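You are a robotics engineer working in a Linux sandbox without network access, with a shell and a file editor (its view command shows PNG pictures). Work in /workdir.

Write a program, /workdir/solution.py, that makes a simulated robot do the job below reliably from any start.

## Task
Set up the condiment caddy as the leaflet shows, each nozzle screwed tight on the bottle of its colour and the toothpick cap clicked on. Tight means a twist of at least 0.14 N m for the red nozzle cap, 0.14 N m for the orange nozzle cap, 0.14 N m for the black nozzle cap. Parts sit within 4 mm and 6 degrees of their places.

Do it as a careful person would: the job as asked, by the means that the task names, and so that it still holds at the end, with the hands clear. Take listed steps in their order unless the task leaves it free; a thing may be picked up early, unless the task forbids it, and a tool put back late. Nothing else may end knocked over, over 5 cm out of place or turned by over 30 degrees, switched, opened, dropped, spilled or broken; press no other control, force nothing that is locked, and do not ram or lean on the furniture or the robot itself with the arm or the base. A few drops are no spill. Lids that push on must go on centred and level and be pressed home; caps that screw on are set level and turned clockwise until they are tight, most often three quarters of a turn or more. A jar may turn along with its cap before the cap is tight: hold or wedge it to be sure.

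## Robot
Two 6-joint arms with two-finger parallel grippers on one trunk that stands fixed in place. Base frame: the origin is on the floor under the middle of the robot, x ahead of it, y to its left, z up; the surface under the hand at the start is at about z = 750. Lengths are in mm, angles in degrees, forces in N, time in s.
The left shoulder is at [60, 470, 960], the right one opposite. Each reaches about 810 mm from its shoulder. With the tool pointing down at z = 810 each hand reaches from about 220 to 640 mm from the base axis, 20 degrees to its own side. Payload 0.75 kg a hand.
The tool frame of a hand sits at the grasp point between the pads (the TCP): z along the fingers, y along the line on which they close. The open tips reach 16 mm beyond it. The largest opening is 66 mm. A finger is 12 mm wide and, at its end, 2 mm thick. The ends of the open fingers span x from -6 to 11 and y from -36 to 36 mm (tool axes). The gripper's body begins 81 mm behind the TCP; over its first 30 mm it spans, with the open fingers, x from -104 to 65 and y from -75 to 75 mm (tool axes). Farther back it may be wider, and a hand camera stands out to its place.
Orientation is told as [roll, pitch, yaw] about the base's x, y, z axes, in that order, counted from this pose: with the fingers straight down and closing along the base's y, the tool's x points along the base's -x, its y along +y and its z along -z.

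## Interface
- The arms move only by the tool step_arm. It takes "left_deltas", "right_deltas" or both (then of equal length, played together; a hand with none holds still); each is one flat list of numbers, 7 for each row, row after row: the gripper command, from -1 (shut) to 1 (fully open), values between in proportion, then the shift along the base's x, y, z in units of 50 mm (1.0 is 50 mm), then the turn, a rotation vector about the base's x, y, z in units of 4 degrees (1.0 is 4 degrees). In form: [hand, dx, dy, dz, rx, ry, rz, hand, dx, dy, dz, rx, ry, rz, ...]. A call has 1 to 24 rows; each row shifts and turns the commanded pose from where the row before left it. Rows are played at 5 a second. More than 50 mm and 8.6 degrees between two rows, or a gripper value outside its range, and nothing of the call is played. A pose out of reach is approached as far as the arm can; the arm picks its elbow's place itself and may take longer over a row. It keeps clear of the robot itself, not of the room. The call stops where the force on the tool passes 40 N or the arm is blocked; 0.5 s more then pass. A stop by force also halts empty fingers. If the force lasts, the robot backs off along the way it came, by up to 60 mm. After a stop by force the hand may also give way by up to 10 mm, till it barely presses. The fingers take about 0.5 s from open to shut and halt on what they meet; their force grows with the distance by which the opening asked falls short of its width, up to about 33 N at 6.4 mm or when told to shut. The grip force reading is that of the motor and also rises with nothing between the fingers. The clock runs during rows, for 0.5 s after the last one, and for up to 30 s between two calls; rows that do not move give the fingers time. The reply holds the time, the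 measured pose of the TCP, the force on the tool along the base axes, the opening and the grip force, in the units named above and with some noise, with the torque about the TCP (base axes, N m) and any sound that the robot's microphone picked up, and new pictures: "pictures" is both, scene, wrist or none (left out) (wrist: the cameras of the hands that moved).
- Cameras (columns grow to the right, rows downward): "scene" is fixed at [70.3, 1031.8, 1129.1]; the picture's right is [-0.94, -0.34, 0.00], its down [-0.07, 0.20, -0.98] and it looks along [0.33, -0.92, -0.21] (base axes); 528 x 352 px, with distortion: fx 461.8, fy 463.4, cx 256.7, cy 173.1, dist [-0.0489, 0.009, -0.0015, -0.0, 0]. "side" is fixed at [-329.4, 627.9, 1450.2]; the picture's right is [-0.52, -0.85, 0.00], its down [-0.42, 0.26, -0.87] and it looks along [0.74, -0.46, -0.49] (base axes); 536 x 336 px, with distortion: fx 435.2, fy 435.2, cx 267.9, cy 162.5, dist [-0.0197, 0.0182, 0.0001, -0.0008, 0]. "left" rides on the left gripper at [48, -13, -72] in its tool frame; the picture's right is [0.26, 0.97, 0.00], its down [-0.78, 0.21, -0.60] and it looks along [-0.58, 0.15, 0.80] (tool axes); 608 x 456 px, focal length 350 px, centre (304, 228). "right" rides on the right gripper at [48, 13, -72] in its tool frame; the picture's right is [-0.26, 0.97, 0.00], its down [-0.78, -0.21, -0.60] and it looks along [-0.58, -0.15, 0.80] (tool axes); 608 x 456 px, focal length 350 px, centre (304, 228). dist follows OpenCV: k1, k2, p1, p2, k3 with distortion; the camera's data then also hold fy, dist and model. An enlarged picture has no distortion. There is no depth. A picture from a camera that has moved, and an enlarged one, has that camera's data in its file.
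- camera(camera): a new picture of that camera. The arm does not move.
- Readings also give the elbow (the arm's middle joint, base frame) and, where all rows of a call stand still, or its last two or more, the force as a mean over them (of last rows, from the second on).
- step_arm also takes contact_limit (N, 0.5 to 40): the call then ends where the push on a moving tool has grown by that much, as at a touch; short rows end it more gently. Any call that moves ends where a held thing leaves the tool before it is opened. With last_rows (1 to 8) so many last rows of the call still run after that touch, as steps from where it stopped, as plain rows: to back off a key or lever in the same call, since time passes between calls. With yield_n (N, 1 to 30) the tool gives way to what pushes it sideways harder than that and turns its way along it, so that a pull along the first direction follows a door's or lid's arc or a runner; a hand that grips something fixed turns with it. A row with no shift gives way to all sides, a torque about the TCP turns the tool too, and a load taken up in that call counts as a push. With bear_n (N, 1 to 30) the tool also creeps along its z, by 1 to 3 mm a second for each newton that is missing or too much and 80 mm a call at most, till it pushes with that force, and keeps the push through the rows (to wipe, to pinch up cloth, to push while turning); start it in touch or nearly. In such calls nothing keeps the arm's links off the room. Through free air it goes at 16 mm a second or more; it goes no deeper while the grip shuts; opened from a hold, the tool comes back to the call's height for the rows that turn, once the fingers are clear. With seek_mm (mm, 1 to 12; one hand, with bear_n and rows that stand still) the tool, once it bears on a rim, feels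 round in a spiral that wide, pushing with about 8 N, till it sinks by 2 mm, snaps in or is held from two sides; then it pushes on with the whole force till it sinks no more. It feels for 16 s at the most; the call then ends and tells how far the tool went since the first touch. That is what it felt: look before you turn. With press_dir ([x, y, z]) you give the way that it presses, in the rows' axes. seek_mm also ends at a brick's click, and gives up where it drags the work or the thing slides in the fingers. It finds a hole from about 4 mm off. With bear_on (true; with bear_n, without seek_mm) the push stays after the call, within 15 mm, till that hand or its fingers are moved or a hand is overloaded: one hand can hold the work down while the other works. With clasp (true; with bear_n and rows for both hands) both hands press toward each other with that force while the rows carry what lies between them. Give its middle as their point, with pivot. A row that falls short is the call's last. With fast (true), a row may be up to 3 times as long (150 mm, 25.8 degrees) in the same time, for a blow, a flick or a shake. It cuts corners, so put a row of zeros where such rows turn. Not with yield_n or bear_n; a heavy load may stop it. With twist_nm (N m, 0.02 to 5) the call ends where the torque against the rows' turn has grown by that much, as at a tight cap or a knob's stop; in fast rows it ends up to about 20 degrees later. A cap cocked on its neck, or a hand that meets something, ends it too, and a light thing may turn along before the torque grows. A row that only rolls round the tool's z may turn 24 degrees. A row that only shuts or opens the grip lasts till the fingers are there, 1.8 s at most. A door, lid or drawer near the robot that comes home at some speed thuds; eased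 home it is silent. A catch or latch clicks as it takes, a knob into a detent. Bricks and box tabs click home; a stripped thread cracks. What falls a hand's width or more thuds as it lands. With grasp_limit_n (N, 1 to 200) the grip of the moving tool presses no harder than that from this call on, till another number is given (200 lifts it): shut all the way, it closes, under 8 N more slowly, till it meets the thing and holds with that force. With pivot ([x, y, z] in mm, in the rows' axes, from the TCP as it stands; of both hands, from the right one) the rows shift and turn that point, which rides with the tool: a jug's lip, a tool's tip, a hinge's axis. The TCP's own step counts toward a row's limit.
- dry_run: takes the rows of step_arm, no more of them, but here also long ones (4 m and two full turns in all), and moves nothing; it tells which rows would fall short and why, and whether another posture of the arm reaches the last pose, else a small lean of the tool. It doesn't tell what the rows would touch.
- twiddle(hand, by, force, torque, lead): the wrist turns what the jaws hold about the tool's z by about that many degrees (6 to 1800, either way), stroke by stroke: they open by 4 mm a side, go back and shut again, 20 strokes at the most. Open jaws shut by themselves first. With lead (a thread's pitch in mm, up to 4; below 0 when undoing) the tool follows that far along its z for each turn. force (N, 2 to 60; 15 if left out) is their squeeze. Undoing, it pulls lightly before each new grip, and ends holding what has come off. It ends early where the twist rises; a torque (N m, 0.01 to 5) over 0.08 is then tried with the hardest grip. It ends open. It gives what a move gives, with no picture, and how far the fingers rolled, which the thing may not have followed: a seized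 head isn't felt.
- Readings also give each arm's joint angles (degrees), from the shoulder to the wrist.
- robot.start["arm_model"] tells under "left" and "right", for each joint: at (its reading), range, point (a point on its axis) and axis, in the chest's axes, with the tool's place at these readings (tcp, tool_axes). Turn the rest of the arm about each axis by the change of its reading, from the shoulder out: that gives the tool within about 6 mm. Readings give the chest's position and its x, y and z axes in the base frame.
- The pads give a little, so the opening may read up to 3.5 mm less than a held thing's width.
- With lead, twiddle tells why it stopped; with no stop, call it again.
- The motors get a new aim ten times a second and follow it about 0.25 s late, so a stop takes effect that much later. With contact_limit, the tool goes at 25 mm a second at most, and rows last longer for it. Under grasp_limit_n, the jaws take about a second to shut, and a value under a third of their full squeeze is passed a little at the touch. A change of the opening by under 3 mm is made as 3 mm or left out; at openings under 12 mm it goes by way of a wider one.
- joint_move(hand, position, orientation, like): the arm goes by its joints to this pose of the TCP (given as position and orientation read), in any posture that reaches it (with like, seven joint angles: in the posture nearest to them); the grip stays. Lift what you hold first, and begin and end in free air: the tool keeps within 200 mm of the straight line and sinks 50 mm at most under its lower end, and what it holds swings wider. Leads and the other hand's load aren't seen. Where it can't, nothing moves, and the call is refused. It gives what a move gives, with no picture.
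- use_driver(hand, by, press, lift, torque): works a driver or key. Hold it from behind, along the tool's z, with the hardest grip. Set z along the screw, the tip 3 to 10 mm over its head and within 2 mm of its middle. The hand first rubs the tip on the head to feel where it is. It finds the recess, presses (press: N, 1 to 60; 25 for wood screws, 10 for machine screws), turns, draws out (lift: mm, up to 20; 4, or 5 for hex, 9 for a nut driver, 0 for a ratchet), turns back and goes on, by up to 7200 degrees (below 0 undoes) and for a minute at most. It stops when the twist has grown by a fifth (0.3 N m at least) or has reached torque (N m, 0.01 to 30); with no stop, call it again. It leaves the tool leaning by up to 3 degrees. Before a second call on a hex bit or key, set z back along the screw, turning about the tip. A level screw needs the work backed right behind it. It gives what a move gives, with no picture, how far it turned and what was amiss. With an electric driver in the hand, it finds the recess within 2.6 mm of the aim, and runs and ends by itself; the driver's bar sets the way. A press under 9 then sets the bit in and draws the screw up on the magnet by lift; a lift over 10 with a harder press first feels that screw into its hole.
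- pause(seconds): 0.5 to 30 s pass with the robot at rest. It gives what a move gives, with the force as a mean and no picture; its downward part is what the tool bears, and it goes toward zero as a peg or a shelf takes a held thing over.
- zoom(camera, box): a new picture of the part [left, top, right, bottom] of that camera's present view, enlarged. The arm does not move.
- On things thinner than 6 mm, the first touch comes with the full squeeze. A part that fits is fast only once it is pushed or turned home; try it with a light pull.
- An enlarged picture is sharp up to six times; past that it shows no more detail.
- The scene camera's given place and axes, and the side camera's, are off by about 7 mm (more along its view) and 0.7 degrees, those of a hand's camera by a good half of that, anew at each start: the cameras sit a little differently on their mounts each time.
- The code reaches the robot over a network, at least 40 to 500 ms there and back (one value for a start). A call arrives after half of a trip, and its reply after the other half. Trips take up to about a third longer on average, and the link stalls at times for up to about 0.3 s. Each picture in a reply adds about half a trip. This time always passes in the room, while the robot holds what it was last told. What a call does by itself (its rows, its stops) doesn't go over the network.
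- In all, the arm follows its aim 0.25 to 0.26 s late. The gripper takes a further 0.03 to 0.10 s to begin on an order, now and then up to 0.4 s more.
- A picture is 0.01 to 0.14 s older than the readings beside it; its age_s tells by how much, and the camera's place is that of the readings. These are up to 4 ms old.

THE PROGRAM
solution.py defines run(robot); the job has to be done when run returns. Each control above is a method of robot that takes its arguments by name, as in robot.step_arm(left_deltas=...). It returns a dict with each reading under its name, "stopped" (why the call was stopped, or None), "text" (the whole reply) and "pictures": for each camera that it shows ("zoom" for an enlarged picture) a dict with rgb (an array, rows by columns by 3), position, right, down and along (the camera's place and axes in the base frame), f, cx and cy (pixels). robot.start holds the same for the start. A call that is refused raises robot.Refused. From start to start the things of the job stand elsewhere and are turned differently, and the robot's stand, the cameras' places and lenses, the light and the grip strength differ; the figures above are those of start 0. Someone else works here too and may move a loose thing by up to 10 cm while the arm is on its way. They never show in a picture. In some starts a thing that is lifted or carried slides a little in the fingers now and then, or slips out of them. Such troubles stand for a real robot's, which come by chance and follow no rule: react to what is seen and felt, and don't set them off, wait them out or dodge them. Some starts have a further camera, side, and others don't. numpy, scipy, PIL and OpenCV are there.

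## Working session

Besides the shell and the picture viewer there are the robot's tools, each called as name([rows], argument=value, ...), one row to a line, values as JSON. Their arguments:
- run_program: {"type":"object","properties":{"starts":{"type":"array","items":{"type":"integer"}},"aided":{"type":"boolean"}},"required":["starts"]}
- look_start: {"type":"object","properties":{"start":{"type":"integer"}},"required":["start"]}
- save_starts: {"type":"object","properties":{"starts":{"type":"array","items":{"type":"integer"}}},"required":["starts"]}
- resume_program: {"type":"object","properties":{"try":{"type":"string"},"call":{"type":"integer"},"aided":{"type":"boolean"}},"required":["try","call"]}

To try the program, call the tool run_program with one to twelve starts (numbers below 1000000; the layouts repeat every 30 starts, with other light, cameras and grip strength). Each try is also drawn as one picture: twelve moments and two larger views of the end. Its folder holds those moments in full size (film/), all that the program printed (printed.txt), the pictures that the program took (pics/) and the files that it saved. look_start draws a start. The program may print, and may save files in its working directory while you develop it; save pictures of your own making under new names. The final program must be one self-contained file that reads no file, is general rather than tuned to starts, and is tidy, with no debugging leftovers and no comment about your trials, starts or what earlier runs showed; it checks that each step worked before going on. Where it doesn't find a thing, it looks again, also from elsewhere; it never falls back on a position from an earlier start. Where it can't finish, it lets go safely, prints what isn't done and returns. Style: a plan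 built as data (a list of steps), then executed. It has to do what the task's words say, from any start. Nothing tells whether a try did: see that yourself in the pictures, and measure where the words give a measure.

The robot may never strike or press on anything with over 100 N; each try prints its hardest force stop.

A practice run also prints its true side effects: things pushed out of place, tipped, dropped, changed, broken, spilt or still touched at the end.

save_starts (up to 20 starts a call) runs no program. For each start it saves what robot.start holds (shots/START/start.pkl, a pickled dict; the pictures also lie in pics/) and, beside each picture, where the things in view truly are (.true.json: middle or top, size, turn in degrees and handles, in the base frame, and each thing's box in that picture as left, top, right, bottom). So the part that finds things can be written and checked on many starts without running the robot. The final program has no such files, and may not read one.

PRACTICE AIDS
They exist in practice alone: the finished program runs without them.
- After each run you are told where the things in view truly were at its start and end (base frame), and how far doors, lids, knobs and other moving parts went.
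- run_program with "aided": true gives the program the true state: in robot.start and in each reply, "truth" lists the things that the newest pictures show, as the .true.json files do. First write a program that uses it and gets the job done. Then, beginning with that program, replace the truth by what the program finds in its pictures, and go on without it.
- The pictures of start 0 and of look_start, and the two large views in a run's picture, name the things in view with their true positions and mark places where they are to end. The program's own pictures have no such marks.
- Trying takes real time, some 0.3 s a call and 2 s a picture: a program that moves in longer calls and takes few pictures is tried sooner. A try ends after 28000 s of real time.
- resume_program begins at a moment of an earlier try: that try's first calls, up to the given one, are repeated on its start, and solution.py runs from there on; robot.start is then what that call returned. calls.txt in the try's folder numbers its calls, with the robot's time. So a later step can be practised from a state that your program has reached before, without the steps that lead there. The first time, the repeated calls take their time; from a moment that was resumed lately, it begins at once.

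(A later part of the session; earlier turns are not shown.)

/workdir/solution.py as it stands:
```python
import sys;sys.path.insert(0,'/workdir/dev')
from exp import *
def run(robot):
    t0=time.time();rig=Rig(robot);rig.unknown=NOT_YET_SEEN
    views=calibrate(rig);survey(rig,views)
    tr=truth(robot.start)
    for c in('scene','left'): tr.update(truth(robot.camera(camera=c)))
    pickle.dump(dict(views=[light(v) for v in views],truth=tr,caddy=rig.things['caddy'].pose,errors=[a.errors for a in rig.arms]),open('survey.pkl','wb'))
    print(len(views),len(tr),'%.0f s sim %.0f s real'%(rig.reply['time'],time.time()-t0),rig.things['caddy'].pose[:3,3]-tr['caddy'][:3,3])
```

```bash
cd /workdir && wc -l src/* dev/*.py && cat build.sh
```

```text
    26 src/00_head.py
    79 src/10_geometry.py
   104 src/20_shapes.py
   157 src/25_parts.py
   137 src/30_arm.py
   178 src/40_edges.py
   147 src/45_find.py
   241 src/50_motion.py
   175 src/60_calibrate.py
   335 src/70_plan.py
    72 dev/cadfit.py
    32 dev/cal5.py
    23 dev/dt.py
    44 dev/errm.py
    75 dev/exp.py
    65 dev/kin.py
     7 dev/lay.py
    35 dev/lay2.py
    16 dev/lay3.py
     6 dev/load.py
    10 dev/mont.py
    15 dev/need.py
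    34 dev/pd.py
    35 dev/plan_test.py
    37 dev/rig2.py
    16 dev/sheet.py
    35 dev/shp.py
  1579 dev/sol.py
    10 dev/t1.py
    25 dev/t2.py
     6 dev/t3.py
    22 dev/t4.py
    15 dev/t5.py
    14 dev/t6.py
    33 dev/t7.py
     9 dev/t8.py
  3849 total
#!/bin/bash
# concatenates src/*.py into dev/sol.py; "build.sh final" also writes solution.py
cd /workdir; cat src/*.py > dev/sol.py
[ "$1" = final ] && cp dev/sol.py solution.py
exit 0
```

```bash
cd /workdir && cat src/00_head.py src/10_geometry.py src/20_shapes.py src/25_parts.py
```

```text
"""Sets up the condiment caddy with two arms, guided by the hand cameras.

Lengths are in mm and angles in radians; a pose is a 4 x 4 matrix in the base frame.
"""
import copy
import functools
import itertools
from dataclasses import dataclass, field

import cv2
import numpy as np
from scipy.optimize import least_squares
from scipy.spatial import ConvexHull
from scipy.spatial.distance import cdist
from scipy.spatial.transform import Rotation

DEG = np.pi / 180
TABLE = 750.0
UP = np.array([0.0, 0.0, 1.0])
RANDOM = np.random.default_rng(0)


class Trouble(Exception):
    """A step did not go as it should."""


# ---------------------------------------------------------------- geometry

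def rot(vector):
    return cv2.Rodrigues(np.asarray(vector, float))[0]


def rotvec(R):
    return Rotation.from_matrix(R).as_rotvec()


def rx(a):
    c, s = np.cos(a), np.sin(a)
    return np.array([[1, 0, 0], [0, c, -s], [0, s, c]])


def ry(a):
    c, s = np.cos(a), np.sin(a)
    return np.array([[c, 0, s], [0, 1, 0], [-s, 0, c]])


def rz(a):
    c, s = np.cos(a), np.sin(a)
    return np.array([[c, -s, 0], [s, c, 0], [0, 0, 1]])


def pose(R=None, p=(0, 0, 0)):
    T = np.eye(4)
    if R is not None:
        T[:3, :3] = R
    T[:3, 3] = p
    return T


def inverse(T):
    return pose(T[:3, :3].T, -T[:3, :3].T @ T[:3, 3])


def apply(T, points):
    return np.asarray(points, float) @ T[:3, :3].T + T[:3, 3]


def shifted(T, shift):
    return pose(T[:3, :3], T[:3, 3] + shift)


def turned(T, R, about):
    return pose(R @ T[:3, :3], about + R @ (T[:3, 3] - about))


def norm(v):
    return np.linalg.norm(v, axis=-1)


def unit(v):
    return v / np.maximum(np.linalg.norm(v, axis=-1, keepdims=True), 1e-9)


def angle(a, b):
    return np.arccos(np.clip(unit(a) @ unit(b), -1, 1))


def wrap(a, period=2 * np.pi):
    return (a + period / 2) % period - period / 2


def heading(v):
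    return np.arctan2(v[1], v[0])


def swing(a, b):
    """The shortest rotation that takes direction a to direction b."""
    return rot(unit(np.cross(a, b)) * angle(a, b))


def blend(A, B, t):
    R = rot(t * rotvec(B[:3, :3] @ A[:3, :3].T)) @ A[:3, :3]
    return pose(R, A[:3, 3] + t * (B[:3, 3] - A[:3, 3]))


# ---------------------------------------------------------------- shapes

def ring(z, hx, hy=None, corner=None, x=0.0, y=0.0):
    """A level rectangle with rounded corners, or a circle if only hx is given."""
    if hy is None:
        a = np.arange(48) * 7.5 * DEG
        return np.c_[x + hx * np.cos(a), y + hx * np.sin(a), np.full(48, z)]
    points = []
    for quarter, (sx, sy) in enumerate([(1, 1), (-1, 1), (-1, -1), (1, -1)]):
        for a in (quarter + np.linspace(0, 1, 7 if corner else 1)) * np.pi / 2:
            points.append([x + sx * (hx - corner) + corner * np.cos(a),
                           y + sy * (hy - corner) + corner * np.sin(a), z])
    return np.array(points)


def lathe(*profile):
    return np.vstack([ring(z, radius) for z, radius in profile])


def box(xs, ys, zs):
    return np.array(list(itertools.product(xs, ys, zs)), float)


def slab(outline, half):
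    """An outline in x and z, made thick along y."""
    return np.array([[x, y, z] for x, z in outline for y in (-half, half)], float)


def samples(a, b, step):
    """Points along a segment, each with the piece of the segment that it stands for."""
    n = max(1, int(round(norm(b - a) / step)))
    return a + (np.arange(n)[:, None] + 0.5) / n * (b - a), np.tile((b - a) / n, (n, 1))


def bounding_block(corners):
    """Middle, half sizes and corner radius of an upright rounded box around a solid."""
    low, high = corners.min(axis=0), corners.max(axis=0)
    middle, half = (low + high) / 2, (high - low) / 2
    diagonal = abs(corners - middle)[:, :2].sum(axis=1).max()
    return np.r_[middle, half, min((half[0] + half[1] - diagonal) / (2 - np.sqrt(2)), *half[:2])]


def slices(corners):
    """A solid in three layers if it narrows much toward its top, else whole."""
    levels = np.unique(corners[:, 2])
    knee, top = (corners[corners[:, 2] == z] for z in levels[-2:])
    if len(levels) < 3 or np.ptp(knee[:, 0]) - np.ptp(top[:, 0]) < 10:
        return [corners]
    waist = (knee[:, None] + top).reshape(-1, 3) / 2
    return [corners[corners[:, 2] < levels[-1]], np.vstack([knee, waist]), np.vstack([waist, top])]


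class Shape:
    """A union of convex solids, with the lines on it that a camera may see.

    marks are closed lines on the surface, each with the normal of the face that it lies on.
    """

    def __init__(self, solids, marks=(), step=2.5):
        self.solids, self.planes, lines = solids, [], []
        for corners in solids:
            hull = ConvexHull(corners)
            normals = hull.equations[:, :3]
            self.planes.append(np.unique(hull.equations.round(3), axis=0))
            for face, neighbours in enumerate(hull.neighbors):
                for k, other in enumerate(neighbours):
                    if face < other and normals[face] @ normals[other] < 0.9999:
                        a, b = corners[np.delete(hull.simplices[face], k)]
                        lines.append((a, b, normals[face], normals[other],
                                      normals[face] @ normals[other] < 0.6))
        for loop, normal in marks:
            for a, b in zip(loop, np.roll(loop, 1, axis=0)):
                lines.append((a, b, normal, normal, True))
        pieces = [samples(a, b, step) for a, b, *_ in lines]
        counts = [len(points) for points, _ in pieces]
        self.points = np.vstack([points for points, _ in pieces])
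        self.tangents = np.vstack([tangents for _, tangents in pieces])
        self.left, self.right, self.sharp = (
            np.repeat([line[k] for line in lines], counts, axis=0) for k in (2, 3, 4))
        self.corners = corners = np.vstack(solids)
        self.low, self.high = corners.min(axis=0), corners.max(axis=0)
        self.middle = (self.low + self.high) / 2
        self.radius = norm(corners - self.middle).max()
        cells = np.unique((self.points / 9).round(), axis=0, return_index=True)[1]
        self.skin = self.points[cells]
        self.blocks = np.array([bounding_block(part) for solid in solids for part in slices(solid)])

    def hides(self, points, eye, shrink):
        """Which points are hidden from the eye; all in the shape's own frame."""
        hidden = np.zeros(len(points), bool)
        rays = eye - points
        along = np.clip(((self.middle - points) * rays).sum(1) / (rays * rays).sum(1), 0, 1)
        near = np.flatnonzero(
            norm(points + along[:, None] * rays - self.middle) < self.radius + abs(shrink))
        for planes in self.planes if len(near) else ():
            height = points[near] @ planes[:, :3].T + planes[:, 3] + shrink
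            slope = rays[near] @ planes[:, :3].T
            crossing = -height / np.where(abs(slope) < 1e-9, 1e-9, slope)
            enter = np.where(slope < 0, crossing, 0).max(axis=1)
            leave = np.where(slope >= 0, crossing, 1).min(axis=1)
            hidden[near] |= np.maximum(enter, 0) < np.minimum(leave, 1)
        return hidden


# ---------------------------------------------------------------- the things of the job

CADDY_TOP, CADDY_FLOOR = 34.0, 8.0
POCKETS = {
    "pot": (-92, 44, 28.15), "cup": (-16, 44, 23.2), "tissue box": (78, 44, 39.4, 13.4, 0),
    "red bottle": (-99, -44, 24.2, 24.2, 0), "orange bottle": (-33, -44, 24.2, 24.2, 0),
    "black bottle": (33, -44, 24.2, 24.2, 0), "jar": (99, -44, 17.2),
    "handle": (0, 0, 100, 6.65, 0)}
CADDY = Shape([box((-135, 135), (-80, 80), (0, CADDY_TOP))],
              [(ring(CADDY_TOP, *size, x=x, y=y), UP) for x, y, *size in POCKETS.values()])
POT = Shape([lathe((0, 24.5), (3, 27), (52, 27))], [(ring(52, 24.5), UP)])
LID = Shape([lathe((0, 21), (6, 21)), lathe((6, 27.5), (9, 27.5)),
             lathe((13.5, 8), (25, 8), (26.2, 7))])
CUP = Shape([lathe((0, 19.5), (3, 22), (90, 22))], [(ring(90, 19.5), UP)])
TISSUE_BOX = Shape([np.vstack([ring(z, 38 - cut, 12 - cut, 3.2 - cut) for z, cut in
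                               [(0, 3), (0.9, 0.9), (3, 0), (59.3, 0), (61.4, 0.9), (62.3, 3)]])])
BOTTLE = Shape([np.vstack([ring(0, 20.2, 20.2, 5.6), ring(3, 23, 23, 8.4), ring(90, 23, 23, 8.4),
                           ring(104, 13.3, 13.3, 5)]), lathe((104, 13), (120, 13))])
JAR = Shape([lathe((0, 14), (2, 16), (62, 16))])
JAR_CAP = Shape([lathe((0, 19), (13.5, 19), (15, 17.4))])
NOZZLE = Shape([lathe((0, 17.1), (14.6, 17.1), (20.4, 5.4)), lathe((20.4, 5.4), (44, 3))],
               [(ring(0, 15), -UP)])
HANDLE = Shape([slab([(-99, 0), (99, 0), (99, 40), (58, 68), (-58, 68), (-99, 40)], 6),
                box((42, 58), (-6, 6), (68, 90)), box((-58, -42), (-6, 6), (68, 90)),
                box((-58, 58), (-6, 6), (90, 110))], [(ring(110, 16.2, 2.7, 0), UP)])
CARD = Shape([box((-28, 28), (-2, 2), (14, 70)), box((-15, 15), (-2, 2), (0, 14))])
BUNDLE = Shape([lathe((0, 14), (200, 14))], step=5)
RACK = Shape([box((-17, 17), (-66, 18), (0, 22)), box((-55, 55), (-10, 10), (0, 8))])
LEAFLET = Shape([box((-212, 212), (0, 3), (0, 301))])
LEAFLET_STAND = Shape([box((-212, 212), (40, 200), (0, 60)), box((-212, 212), (110, 200), (0, 180))],
                      step=999)
LEAFLET_LEAN = rx(-30 * DEG)
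DECK = Shape([box((-300, 180), (-600, 600), (773, 843))], step=999)
WALL = Shape([box((-300, 1000), (-100, 0), (0, 1600))], step=999)


@dataclass
class Grip:
    """A point of a thing where the fingers may close on it: along its y, turned by spin.

    bite: how far the fingertips may reach past the point
    """
    z: float
    width: float
    x: float = 0.0
    bite: float = 12.0
    spin: float = 0.0
    cost: float = 0.0


@dataclass(eq=False)
class Thing:
    """A thing, its own z pointing up as it stands in the finished caddy.

    paint: for each of its colours, points at which it shows that colour
    period: the turn about z after which it looks the same (0 if it is round)
    rests: how it may be turned when found on the table; falls: how, after a fall
    base, seat: what it goes on or into, and its pose there
    depth: how far it is lowered from first meeting its base until it is seated
    slack: how exactly it must be lined up with its seat
    topple: from how far off upright it falls onto its foot (None if it cannot stand)
    """
    name: str
    shape: Shape
    paint: dict
    period: float = 0.0
    rests: tuple = (np.eye(4),)
    falls: tuple = ()
    base: "Thing" = None
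    seat: np.ndarray = None
    depth: float = 0.0
    grips: tuple = ()
    slack: float = 1.0
    topple: float = 0.0
    pose: np.ndarray = None
    seated: bool = False

    @property
    def middle(self):
        return apply(self.pose, self.shape.middle)

    @property
    def goal(self):
        return self.base.pose @ self.seat

    def variants(self, T):
        """The poses that look the same as this one."""
        step = self.period or 15 * DEG
        if not self.period and abs(T[2, 2]) < 0.8:
            T = T @ pose(rz(heading(-T[2, :2])))
        return [T @ pose(rz(k * step)) for k in range(round(2 * np.pi / step))]

    def nearest(self, T, like):
        """The pose that looks the same as T and is turned least from another."""
        R = T[:3, :3].T @ like[:3, :3]
        turn = np.arctan2(R[1, 0] - R[0, 1], R[0, 0] + R[1, 1])
        return T @ pose(rz(turn - wrap(turn, self.period) if self.period else turn))


def catalogue():
    """The things of the job by name, the most striking first."""
    things = {}

    def add(name, shape, paint, grips=(), base="caddy", height=CADDY_FLOOR,
            depth=CADDY_TOP - CADDY_FLOOR, **more):
        x, y = POCKETS.get(name, (0, 0))[:2]
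        things[name] = Thing(name, shape, paint, base=things[base] if grips else None,
                             seat=pose(p=(x, y, height)), depth=depth, grips=grips, **more)

    def across(z, width, x, bite=12.0):
        return [Grip(z, width, k * x, bite, cost=0.4 * abs(k)) for k in (0, -1, 1)]

    def core(half, *zs):
        return box((-half, half), (-half, half), zs)

    def laid(shape, R):
        low = (shape.corners @ R.T)[:, 2].min()
        return pose(R, np.r_[-(R @ shape.middle)[:2], -low])

    def tumbled(shape, *turns):
        return tuple(laid(shape, turn) for turn in turns)

    on_side, on_face, on_head = ry(90 * DEG), rx(90 * DEG), ry(180 * DEG)
    in_rack = dict(period=180 * DEG, rests=(pose(p=(0, 0, 8)),), slack=0.6, topple=None)
    by_neck = [Grip(114, 26, bite=7, spin=k * 15 * DEG, cost=3) for k in range(6)]
    add("caddy", CADDY, {"beech": box((-129, -66, 0, 66, 129), (-75, -14, 75), [CADDY_TOP])},
        period=360 * DEG)
    add("leaflet", LEAFLET, {"paper": box(np.linspace(-200, 200, 7), [0], (8, 28, 110))},
        period=360 * DEG, rests=(pose(LEAFLET_LEAN, (0, 0, 2)),))
    add("handle", HANDLE, {"brown": np.vstack([box((-90, -60, 0, 60, 90), [0], (22, 38)),
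                                               box((-48, 0, 48), [0], (60, 100))])},
        across(101, 12, 45, 9), falls=tumbled(HANDLE, on_face), **in_rack)
    add("card", CARD, {"pale": box((-23, 0, 23), [0], (20, 42, 65))}, across(57, 4, 18, 8),
        "handle", 96, 14, falls=tumbled(CARD, on_face), **in_rack)
    for colour in ("red", "orange", "black"):
        add(colour + " bottle", BOTTLE, {colour: core(16, 72, 86)}, [Grip(78, 46), *by_neck],
            period=90 * DEG, falls=tumbled(BOTTLE, on_side))
    add("tissue box", TISSUE_BOX, {"teal": box((-31, 0, 31), (-7, 7), (8, 56))}, across(47, 24, 20),
        period=180 * DEG, falls=tumbled(TISSUE_BOX, on_face, on_side))
    add("jar", JAR, {"sky": core(8, 8, 32, 56)}, [Grip(48, 32), Grip(15, 32, cost=3)],
        falls=tumbled(JAR, on_side))
    add("pot", POT, {"relish": core(5, 38), "pale": core(16, 14, 50)}, [Grip(42, 54)],
        falls=tumbled(POT, on_side))
    add("lid", LID, {"pale": ring(8, 21)[::6], "green": core(2, 20)}, [Grip(20, 16)], "pot", 46, 6)
    add("cup", CUP, {"grey": core(10, 90)}, [Grip(73, 44)], falls=tumbled(CUP, on_side))
    add("jar cap", JAR_CAP, {"blue": core(9, 8)}, [Grip(9.5, 38)], "jar", 54, 8, slack=0.7,
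        falls=tumbled(JAR_CAP, on_head))
    add("chopsticks", BUNDLE, {"green": core(5, 8, 50, 95, 150, 192), "pale": core(3, 122)},
        [Grip(z, 30, bite=5.5, cost=abs(z - 125) / 100) for z in (125, 150, 178, 85)],
        "cup", 3, 87, rests=tumbled(BUNDLE, on_side), slack=1.3, topple=None)
    for colour in ("red", "orange", "black"):
        add(colour + " nozzle", NOZZLE, {colour: np.vstack([core(8, 4, 12), core(1, 28)])},
            [Grip(9.5, 34, bite=8)], colour + " bottle", 114, 6, slack=0.8, topple=31 * DEG,
            rests=(laid(NOZZLE, ry(115.7 * DEG)), np.eye(4)))
    return things
```

```bash
cd /workdir && cat src/30_arm.py src/40_edges.py src/45_find.py
```

```text
# ---------------------------------------------------------------- the arms

UPPER_ARM, FOREARM, HAND = np.array([59.55, 0.0, 300.0]), 300.0, 199.8
LONGEST = 594.0
TOOL_DOWN = np.diag([-1.0, 1.0, -1.0])
WRIST_TO_TOOL = np.array([[0, 0, 1.0], [0, 1, 0], [-1, 0, 0]])
JOINT_LOW = np.array([-110, -70, 25, -150, 16, -168]) * DEG
JOINT_HIGH = np.array([110, 68.5, 150, 150, 120, 168]) * DEG
FRICTION = np.array([0.15, 0.5, 0.4, 0.2, 0.2, 0.2]) * DEG
WIDEST = 66.0
PAD, TIP = 2.75, 16.0  # x of the pads' middle and z of their tips, in the tool's axes

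FINGER_SECTIONS = np.array([  # z, x from, x to, y from, y to: in the tool's axes, when shut
    [16, -2, 7.5, 0, 2], [-33, -23, 18.5, 3.9, 27], [-48, -29, 28, 5, 28], [-70, -22, 20, 5.5, 28]])
FINGERS = [Shape([np.vstack([box(s[1:3], side * s[3:5], s[:1]) for s in FINGER_SECTIONS])], step=99)
           for side in (1, -1)]


def finger_points():
    points = []
    for z in (16, 11, 5, -2, -10, -19, -28, -38, -48, -59):
        x0, x1, y0, y1 = (np.interp(-z, -FINGER_SECTIONS[:, 0], s) for s in FINGER_SECTIONS.T[1:])
        xs = np.linspace(min(x0, -3.3), max(x1, 8.8), 3 if z > -15 else 5)
        points.append(box(xs, (y0, y1), [z]))
    return np.vstack(points)


FINGER_POINTS = finger_points()
HAND_BALLS = np.vstack([np.c_[centres, np.full(len(centres), radius)] for centres, radius in [
    (box((-11, 9), np.linspace(-66, 66, 8), (-74, -92)), 13),
    (box((48,), (-13, 13), (-80,)), 15), (box((28, 48), (-10, 10), (-100,)), 16),
    (box((-102, -86, -70), (-17, 0, 17), (-106, -130)), 14), (box((-48,), (-12, 12), (-135,)), 18),
    (box((0,), (0,), (-130, -165, -200)), 44)]])
FINGERS_END = 2 * len(FINGER_POINTS)
LINK_SHARES = np.array([[1 - t, t] for t in np.arange(1, 7) / 6] + [[0, t] for t in (0.8, 0.6, 0.4)])


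def hand_balls(T, opening):
    finger = FINGER_POINTS + [0, opening / 2, 0]
    return (apply(T, np.vstack([finger, finger * [1, -1, 1], HAND_BALLS[:, :3]])),
            np.r_[np.zeros(FINGERS_END), HAND_BALLS[:, 3]])


def chain(q):
    """Elbow, wrist and tool pose, from the shoulder, for six joint angles."""
    upper = rz(q[0]) @ ry(q[1])
    fore = upper @ ry(q[2] - np.pi / 2)
    hand = fore @ rx(q[3]) @ ry(q[4]) @ rx(q[5])
    elbow = upper @ UPPER_ARM
    wrist = elbow + FOREARM * fore[:, 0]
    return elbow, wrist, pose(hand @ WRIST_TO_TOOL, wrist + HAND * hand[:, 0])


def unchain(T):
    """The joint angles that put the tool at a pose from the shoulder, or as near as they can."""
    wrist = T[:3, 3] - HAND * T[:3, 2]
    a, b, span = norm(UPPER_ARM), FOREARM, norm(wrist)
    rise = np.arcsin(wrist[2] / span)
    upper = rise + np.arccos(np.clip((a * a + span * span - b * b) / (2 * a * span), -1, 1))
    fore = rise - np.arccos(np.clip((b * b + span * span - a * a) / (2 * b * span), -1, 1))
    shoulder = np.arctan2(UPPER_ARM[2], UPPER_ARM[0]) - upper
    M = (rz(heading(wrist)) @ ry(-fore)).T @ T[:3, :3] @ WRIST_TO_TOOL.T
    return np.array([heading(wrist), shoulder, np.pi / 2 - fore - shoulder,
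                     np.arctan2(M[1, 0], -M[2, 0]), np.arccos(np.clip(M[0, 0], -1, 1)),
                     np.arctan2(M[0, 1], M[0, 2])])


def camera_pose(picture):
    axes = np.array([picture["right"], picture["down"], picture["along"]]).T
    return pose(Rotation.from_matrix(axes).as_matrix(), picture["position"])


class Arm:
    """One arm: its readings, and how its true pose differs from them.

    Joint angles are always as read; tool and camera poses are the true ones.
    """

    def __init__(self, name, start):
        self.name = name
        self.shoulder = np.add(start["chest position"], start["arm_model"][name]["point"][1])
        self.side = np.sign(self.shoulder[1])
        self.read(start)
        self.given_mount = inverse(self.reading) @ camera_pose(start["pictures"][name])
        self.set_errors(np.zeros(18))
        self.bias = np.zeros(6)
        self.restart()
        self.gain = np.ones(3, np.float32)
        self.grip = WIDEST
        self.load = None
        self.hold = None

    def read(self, reply):
        roll, pitch, yaw = np.array(reply[self.name + "_orientation"]) * DEG
        self.reading = pose(rz(yaw) @ ry(pitch) @ rx(roll) @ TOOL_DOWN,
                            reply[self.name + "_position"])
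        self.q = unchain(shifted(self.reading, -self.shoulder))
        self.opening = reply[self.name + "_opening"]

    def restart(self):
        """Takes the present pose as the commanded one, as the robot does after a stop."""
        self.command, self.aim, self.sense = self.reading, self.q, np.zeros(6)

    def set_errors(self, errors):
        """Offsets of the joints, of the camera's mount and of the arm's foot."""
        self.errors = errors
        self.mount = self.given_mount @ pose(rot(errors[9:12]), errors[6:9])
        self.foot = pose(rot(errors[15:18]), self.shoulder + errors[12:15])
        self.from_foot = inverse(self.foot)

    def tool(self, q=None):
        return self.foot @ chain((self.q if q is None else q) + self.errors[:6])[2]

    def joints(self, T):
        """Joint angles for a tool pose, or None if it is out of comfortable reach."""
        local = self.from_foot @ T
        if norm(local[:3, 3] - HAND * local[:3, 2]) > LONGEST:
            return None
        q = unchain(local) - self.errors[:6]
        return q if (q > JOINT_LOW).all() and (q + np.maximum(self.errors[:6], 0) < JOINT_HIGH).all() else None

    def joints_at(self, picture):
        tool = camera_pose(picture) @ inverse(self.given_mount)
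        return unchain(shifted(tool, -self.shoulder))

    def balls(self, q, opening):
        """Centres and radii of balls that cover the arm, the fingers' first."""
        elbow, wrist, T = chain(q + self.errors[:6])
        centres, radii = hand_balls(T, opening)
        links = LINK_SHARES @ np.array([wrist, elbow])
        return apply(self.foot, np.vstack([centres, links])), np.r_[radii, np.full(len(links), 45)]

    def fingers(self, T, opening):
        return [(shape, T @ pose(p=(0, side * opening / 2, 0)))
                for shape, side in zip(FINGERS, (1, -1))]


# ---------------------------------------------------------------- fitting shapes to pictures

class View:
    """A picture with its camera's pose and the things that stand in front of the camera."""

    def __init__(self, picture, camera, screens=(), gain=1.0):
        self.rgb = picture["rgb"]
        self.gain = gain
        self.image = cv2.GaussianBlur(self.rgb.astype(np.float32), (0, 0), 0.7)
        self.focal = picture["f"]
        self.centre = np.array([picture["cx"], picture["cy"]]) - 0.5
        self.size = np.array(self.rgb.shape[1::-1])
        self.camera = camera
        self.screens = list(screens)

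    def project(self, points):
        """Pixels and depths of points in the base frame."""
        local = (points - self.camera[:3, 3]) @ self.camera[:3, :3]
        depth = local[..., 2]
        return self.centre + self.focal * local[..., :2] / np.maximum(depth, 1)[..., None], depth

    def inside(self, pixels, margin=3):
        return ((pixels > margin) & (pixels < self.size - 1 - margin)).all(axis=-1)

    def clear(self, points, others=()):
        """Which points neither the hand nor the other things hide."""
        seen = np.ones(len(points), bool)
        for shape, T in itertools.chain(self.screens, others):
            back = inverse(T)
            seen &= ~shape.hides(apply(back, points), apply(back, self.camera[:3, 3]), -0.8)
        return seen

    def window(self):
        """Ones where the picture shows more than the hand's own fingers."""
        mask = np.pad(np.ones(self.size[::-1] - 4, np.uint8), 2)
        for shape, T in self.screens:
            outline = cv2.convexHull(self.project(apply(T, shape.corners))[0].astype(np.int32))
            cv2.fillConvexPoly(mask, outline, 0)
            cv2.polylines(mask, [outline], True, 0, 8)
        return mask

    def colours(self, points):
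        """The colours at a grid of points, and which of these are in view."""
        pixels, depth = self.project(points)
        return lookup(self.image, pixels) * self.gain, (lookup(self.window, pixels) > 0) & (depth > 20)


def lookup(image, pixels):
    pixels = pixels.astype(np.float32)
    return cv2.remap(image, pixels[..., 0], pixels[..., 1], cv2.INTER_LINEAR,
                     borderMode=cv2.BORDER_REPLICATE)


@dataclass
class Contour:
    """The lines of a shape that a view should show, as points."""
    points: np.ndarray
    pixels: np.ndarray
    across: np.ndarray
    slope: np.ndarray
    weight: np.ndarray
    outer: np.ndarray


def contour(view, shape, T, others=(), most=350):
    eye = apply(inverse(T), view.camera[:3, 3])
    rays = unit(eye - shape.points)
    left, right = (shape.left * rays).sum(1), (shape.right * rays).sum(1)
    outer = left * right < 0
    index = np.flatnonzero(outer | (shape.sharp & (left > 0.08) & (right > 0.08)))
    pixels, depth = view.project(apply(T, shape.points[index]))
    index = index[view.inside(pixels) & (depth > 20)]
    index = index[~shape.hides(shape.points[index], eye, 0.15)]
    index = index[view.clear(apply(T, shape.points[index]), others)]
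    thinning = max(1.0, len(index) / most)
    index = index[np.arange(0, len(index) - 0.5, thinning).astype(int)]
    points = apply(T, shape.points[index])
    pixels, depth = view.project(points)
    step = view.project(points + 0.01 * shape.tangents[index] @ T[:3, :3].T)[0] - pixels
    across = unit(step[:, ::-1] * [-1, 1])
    sideways = -(across * (pixels - view.centre)).sum(1)
    gradient = np.c_[across * view.focal, sideways] / depth[:, None] @ view.camera[:3, :3].T
    slope = np.c_[gradient, np.cross(points - apply(T, shape.middle), gradient)]
    weight = np.minimum(1, 100 * norm(step) * thinning / 5)
    return Contour(shape.points[index], pixels, across, slope, weight, outer[index])


def edges_across(view, lines, reach, count=6):
    """Offsets and strengths of the clearest edges that run beside each point of a contour."""
    offsets = np.arange(-reach - 1.5, reach + 1.6, 0.5)
    along = lines.across[:, None, ::-1] * [-1, 1]
    grid = lines.pixels[:, None] + offsets[None, :, None] * lines.across[:, None]
    before, middle, after = (lookup(view.image, grid + s * along) for s in (-1.3, 0, 1.3))
    values = (before + middle + after) / 3
    change = values[:, 2:] - values[:, :-2]
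    size = np.sqrt((change ** 2).sum(2) + 3 * change.var(axis=2) * 3)
    lengthwise = norm(after - before)[:, 1:-1] / 2.6
    light = values[:, 1:-1].mean(2) + 40
    a, b, c = size[:, :-2], size[:, 1:-1], size[:, 2:]
    contrast = np.maximum(b - 1.5 * lengthwise[:, 1:-1], 0) / light[:, 1:-1]
    strength = contrast ** 2 / (contrast ** 2 + 0.07 ** 2) * (1 + np.minimum(contrast, 0.3)) / 1.3
    strength *= (b > a) & (b >= c) & view.inside(grid[:, 2:-2], 1)
    place = offsets[2:-2] + 0.25 * (a - c) / np.minimum(a - 2 * b + c, -1e-6)
    best = np.argsort(-strength, axis=1)[:, :count]
    return np.take_along_axis(place, best, 1), np.take_along_axis(strength, best, 1)


@dataclass
class Fit:
    """support: the share of the expected lines that was found; amount: how much was expected."""
    pose: np.ndarray
    support: float = 0.0
    amount: float = 0.0
    information: np.ndarray = field(default_factory=lambda: np.zeros((6, 6)))


def freedom(xy, z=0.0, lean=0.0, yaw=0.0):
    """How far a pose may be off: shifts and turns along the base's axes."""
    return np.diag([xy, xy, z, lean, lean, yaw])


def search(slope, weight, places, strengths, rounds=6, count=500):
    """The change of pose, in units of its spread, that puts most lines on edges."""
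    size = slope.shape[1]
    crowd = np.vstack([np.zeros(size), RANDOM.normal(size=(count, size))])
    reach = norm(slope)
    for level in range(rounds):
        scale = 0.35 * 0.6 ** level
        width = np.maximum(scale * reach, 0.8)[:, None]
        ticks = np.linspace(-1, 1, 161) * (3 * reach[:, None] + 3)
        table = (strengths[:, None] * np.exp(
            -0.5 * ((ticks[..., None] - places[:, None]) / width[..., None]) ** 2)).max(axis=2)
        column = np.clip(np.rint(80 + 80 * (crowd @ slope.T) / ticks[:, -1]), 0, 160).astype(int)
        score = table[np.arange(len(slope)), column] @ weight / weight.sum()
        order = np.argsort(0.004 * (crowd ** 2).sum(1) - score)
        best = crowd[order[:40]]
        parents = best[RANDOM.integers(40, size=count)]
        spread = scale * RANDOM.uniform(0.2, 1.2, (count, 1))
        crowd = np.vstack([best, parents + spread * RANDOM.normal(size=(count, size))])
    return crowd[0]


def fit(views, shape, T, spread, others=(), passes=(1.0, 0.25, 0.0, 0.0), blur=0.25):
    """Moves a shape, within the given spread, until its lines lie on the pictures' edges."""
    spread = spread[:, norm(spread.T) > 0]
    total, result = np.zeros(spread.shape[1]), Fit(T)
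    for share in passes:
        found = [(view, contour(view, shape, T, others)) for view in views]
        found = [(view, lines) for view, lines in found if len(lines.weight) > 5]
        if not found:
            return Fit(T)
        slope = np.vstack([lines.slope for _, lines in found])
        weight = np.concatenate([lines.weight * np.where(lines.outer, 1, 0.6) for _, lines in found])
        moved = slope @ spread
        reach = np.clip(np.ceil(2.5 * share * np.percentile(norm(moved), 80)), 4, 60)
        places, strengths = (np.vstack(part) for part in
                             zip(*[edges_across(view, lines, reach) for view, lines in found]))
        change = np.zeros_like(total)
        if share:
            change = share * search(moved * share, weight, places, strengths)
        noise = np.hypot(0.45, blur * norm(slope[:, :3]))
        for width in (2.5, 1.8, 1.3, 1.0, 1.0):
            miss = (places - (moved @ change)[:, None]) / noise[:, None]
            match = strengths * np.exp(-0.5 * (miss / (1.3 * width)) ** 2)
            k = match.argmax(axis=1)[:, None]
            match, miss = (np.take_along_axis(x, k, 1)[:, 0] for x in (match, miss))
            trust = weight * match / noise ** 2
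            change += np.linalg.solve(moved.T @ (moved * trust[:, None]) + np.eye(len(total)),
                                      moved.T @ (trust * miss * noise) - total - change)
        total += change
        step = spread @ change
        T = shifted(turned(T, rot(step[3:]), apply(T, shape.middle)), step[:3])
        result = Fit(T, weight @ match / weight.sum(), weight.sum(),
                     slope.T @ (slope * trust[:, None]))
    return result


# ---------------------------------------------------------------- finding things

TABLE_COLOUR = np.array([125, 95, 66])
COLOURS = {  # in shade, in bright light, and how closely the hue keeps to that
    "wood": ((75, 55, 36), (200, 165, 135), 0.07), "beech": ((150, 115, 62), (225, 195, 140), 0.06),
    "pale": ((140, 130, 105), (255, 255, 235), 0.07), "grey": ((35, 35, 30), (220, 222, 205), 0.05),
    "relish": ((65, 80, 33), (135, 155, 90), 0.1), "teal": ((50, 95, 68), (125, 205, 160), 0.1),
    "green": ((18, 60, 28), (100, 170, 115), 0.13), "sky": ((55, 70, 75), (175, 210, 215), 0.07),
    "blue": ((28, 45, 85), (100, 135, 200), 0.14), "brown": ((30, 17, 8), (80, 52, 31), 0.08),
    "red": ((65, 10, 4), (215, 85, 65), 0.18), "orange": ((85, 36, 3), (245, 165, 50), 0.17),
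    "black": ((12, 9, 6), (55, 48, 40), 0.1), "paper": ((105, 98, 80), (225, 222, 195), 0.05)}
CELL = 4.0
WHOLE_TABLE = (np.array([170.0, -660.0]), np.array([930.0, 520.0]))


def likeness(rgb, colour):
    """From 0 to 1: how well balanced pixels match a colour, in whatever light."""
    dark, bright, hue = COLOURS[colour]
    axes = np.float32([[1 / hue, 0, 1.6], [-1 / hue, -1 / hue, 1.6], [0, 1 / hue, 1.6]])
    dark, bright, shade = (np.log(np.float32(x) + 8) @ axes for x in (dark, bright, rgb))
    shade, track = shade - dark, bright - dark
    shade -= np.clip(shade @ track / (track @ track), 0, 1)[..., None] * track
    return np.exp(-np.einsum("...i,...i", shade, shade) / 4)


def vote(views, points, colour, others=None):
    """The share of the views that show a colour at each of a grid of points, and their number."""
    total, count = np.zeros(points.shape[:2]), np.zeros(points.shape[:2])
    for view in views:
        rgb, seen = view.colours(points)
        if others is not None:
            seen &= view.clear(points[0], others)
        total[seen] += likeness(rgb[seen], colour)
        count += seen
    return total / (count + 0.3), count


def table_grid(low, high, z=0.0):
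    xs, ys = (np.arange(a, b, CELL) for a, b in zip(low, high))
    return np.stack([*np.meshgrid(xs, ys), np.full((len(ys), len(xs)), TABLE + z)], -1)


def outskirts(thing, T):
    """Points on the table around a thing."""
    points = apply(T, thing.shape.corners)
    points = points[points[:, 2] < points[:, 2].min() + 45]
    ways = ring(0, 1)[::6] @ rz(heading(T[:3, 0])).T
    return (points[(points @ ways.T).argmax(axis=0)] + 16 * ways) * (1 - UP)


def proposals(views, thing, rests, area, allowed, count=5):
    """The poses on the table at which the views best show a thing's colours."""
    grid, found = table_grid(*area), []

    @functools.cache
    def layer(colour, z):
        return np.float32(vote(views, grid + z * UP, colour)[0])

    def share(colour, points):
        return sum(cv2.warpAffine(
            layer(colour, 6 * round(z / 6)), np.array([[1, 0, -x / CELL], [0, 1, -y / CELL]]),
            grid.shape[1::-1], flags=cv2.INTER_NEAREST) for x, y, z in points) / len(points)

    for rest in rests:
        period = thing.period if rest[2, 2] > 0.99 else 2 * np.pi
        step = np.clip(12 / thing.shape.radius, 4 * DEG, 15 * DEG)
        for yaw in np.arange(0, period or step, step):
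            T = pose(rz(yaw)) @ rest
            around = outskirts(thing, T)
            score = allowed * np.sqrt(share("wood", around))
            for colour, points in thing.paint.items():
                points = apply(T, points)
                contrast = share(colour, points) - 0.6 * share(colour, around + np.median(points[:, 2]) * UP)
                score *= np.maximum(contrast, 0.01) ** (1 / len(thing.paint))
            for _ in range(3):
                _, peak, _, (column, row) = cv2.minMaxLoc(score)
                found.append((peak, shifted(T, grid[row, column])))
                cv2.circle(score, (column, row), 6, 0, -1)
    chosen = []
    for peak, T in sorted(found, key=lambda item: -item[0]):
        ends = apply(T, [thing.shape.low, thing.shape.high] if thing.period else
                     [thing.shape.low * UP, thing.shape.high * UP])
        if len(chosen) < count and peak > 0.4 * (chosen[0][0] if chosen else 0.1) and all(
                norm(ends - old).max() > 0.5 * thing.shape.radius for _, _, old in chosen):
            chosen.append((peak, T, ends))
    return [T for _, T, _ in chosen]


def painted(views, thing, T, others):
    """How well the views show a thing's colours at a pose, and what share of it they can see."""
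    votes = [vote(views, apply(T, points)[None], colour, others) for colour, points in thing.paint.items()]
    return (np.mean([(share * (count + 0.3)).sum() / (count.sum() + 0.5) for share, count in votes]),
            np.mean([count.mean() for _, count in votes]))


def clearest(views, thing, T, others, count):
    """The views that show most of a thing, from different sides."""
    points, chosen = apply(T, thing.shape.skin), []
    merit = {}
    for view in views:
        pixels, depth = view.project(points)
        seen = view.inside(pixels) & (depth > 20)
        if seen.any():
            merit[view] = view.clear(points[seen], others).sum() / np.sqrt(depth[seen].mean())
    while merit and len(chosen) < count:
        chosen.append(max(merit, key=merit.get))
        del merit[chosen[-1]]
        for view in merit:
            apart = angle(*(v.camera[:3, 3] - points.mean(axis=0) for v in (view, chosen[-1])))
            merit[view] *= min(1, 0.6 + apart)
    return chosen


def loose(thing, T, xy, yaw):
    """The freedom of a thing that rests on something level."""
    return freedom(xy, 0, 0, yaw if thing.period or abs(T[2, 2]) < 0.99 else 0)


def best_supported(rig, views, thing, poses, reach=5.0):
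    """The pose, near one of these, that the views bear out best, with its merit from 0 to 1."""
    others, best = rig.placed([thing]), (0.0, None)
    for T in poses:
        spread = loose(thing, T, reach, np.clip(2 * reach / thing.shape.radius, 3 * DEG, 18 * DEG))
        found = fit(clearest(views, thing, T, others, 4), thing.shape, T, spread, others, blur=0.6)
        merit = found.support * np.sqrt(painted(views, thing, found.pose, others)[0])
        best = max(best, (merit, found.pose), key=lambda item: item[0])
    return best


def detect(rig, views, thing, rests, area=WHOLE_TABLE):
    """Searches a part of the table for a thing."""
    grid = table_grid(*area)
    cells = grid.reshape(-1, 3)
    allowed = (rig.inside_table(cells) > -10) & (
        rig.obstacles(but=[thing]).gaps(cells + 14 * UP, floor=False) > 8)
    poses = proposals(views, thing, rests, area, np.float32(allowed).reshape(grid.shape[:2]))
    return best_supported(rig, views, thing, poses, max(5, thing.shape.radius / 18))


def table_edges(views):
    """The lines that bound the table, each as a normal and an offset."""
    grid = table_grid(*WHOLE_TABLE)
    wood = cv2.morphologyEx(np.uint8(vote(views, grid, "wood")[0] > 0.45), cv2.MORPH_OPEN, np.ones((7, 7)))
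    _, labels, sizes, _ = cv2.connectedComponentsWithStats(wood)
    return ConvexHull(grid[labels == 1 + sizes[1:, cv2.CC_STAT_AREA].argmax(), :2]).equations
```

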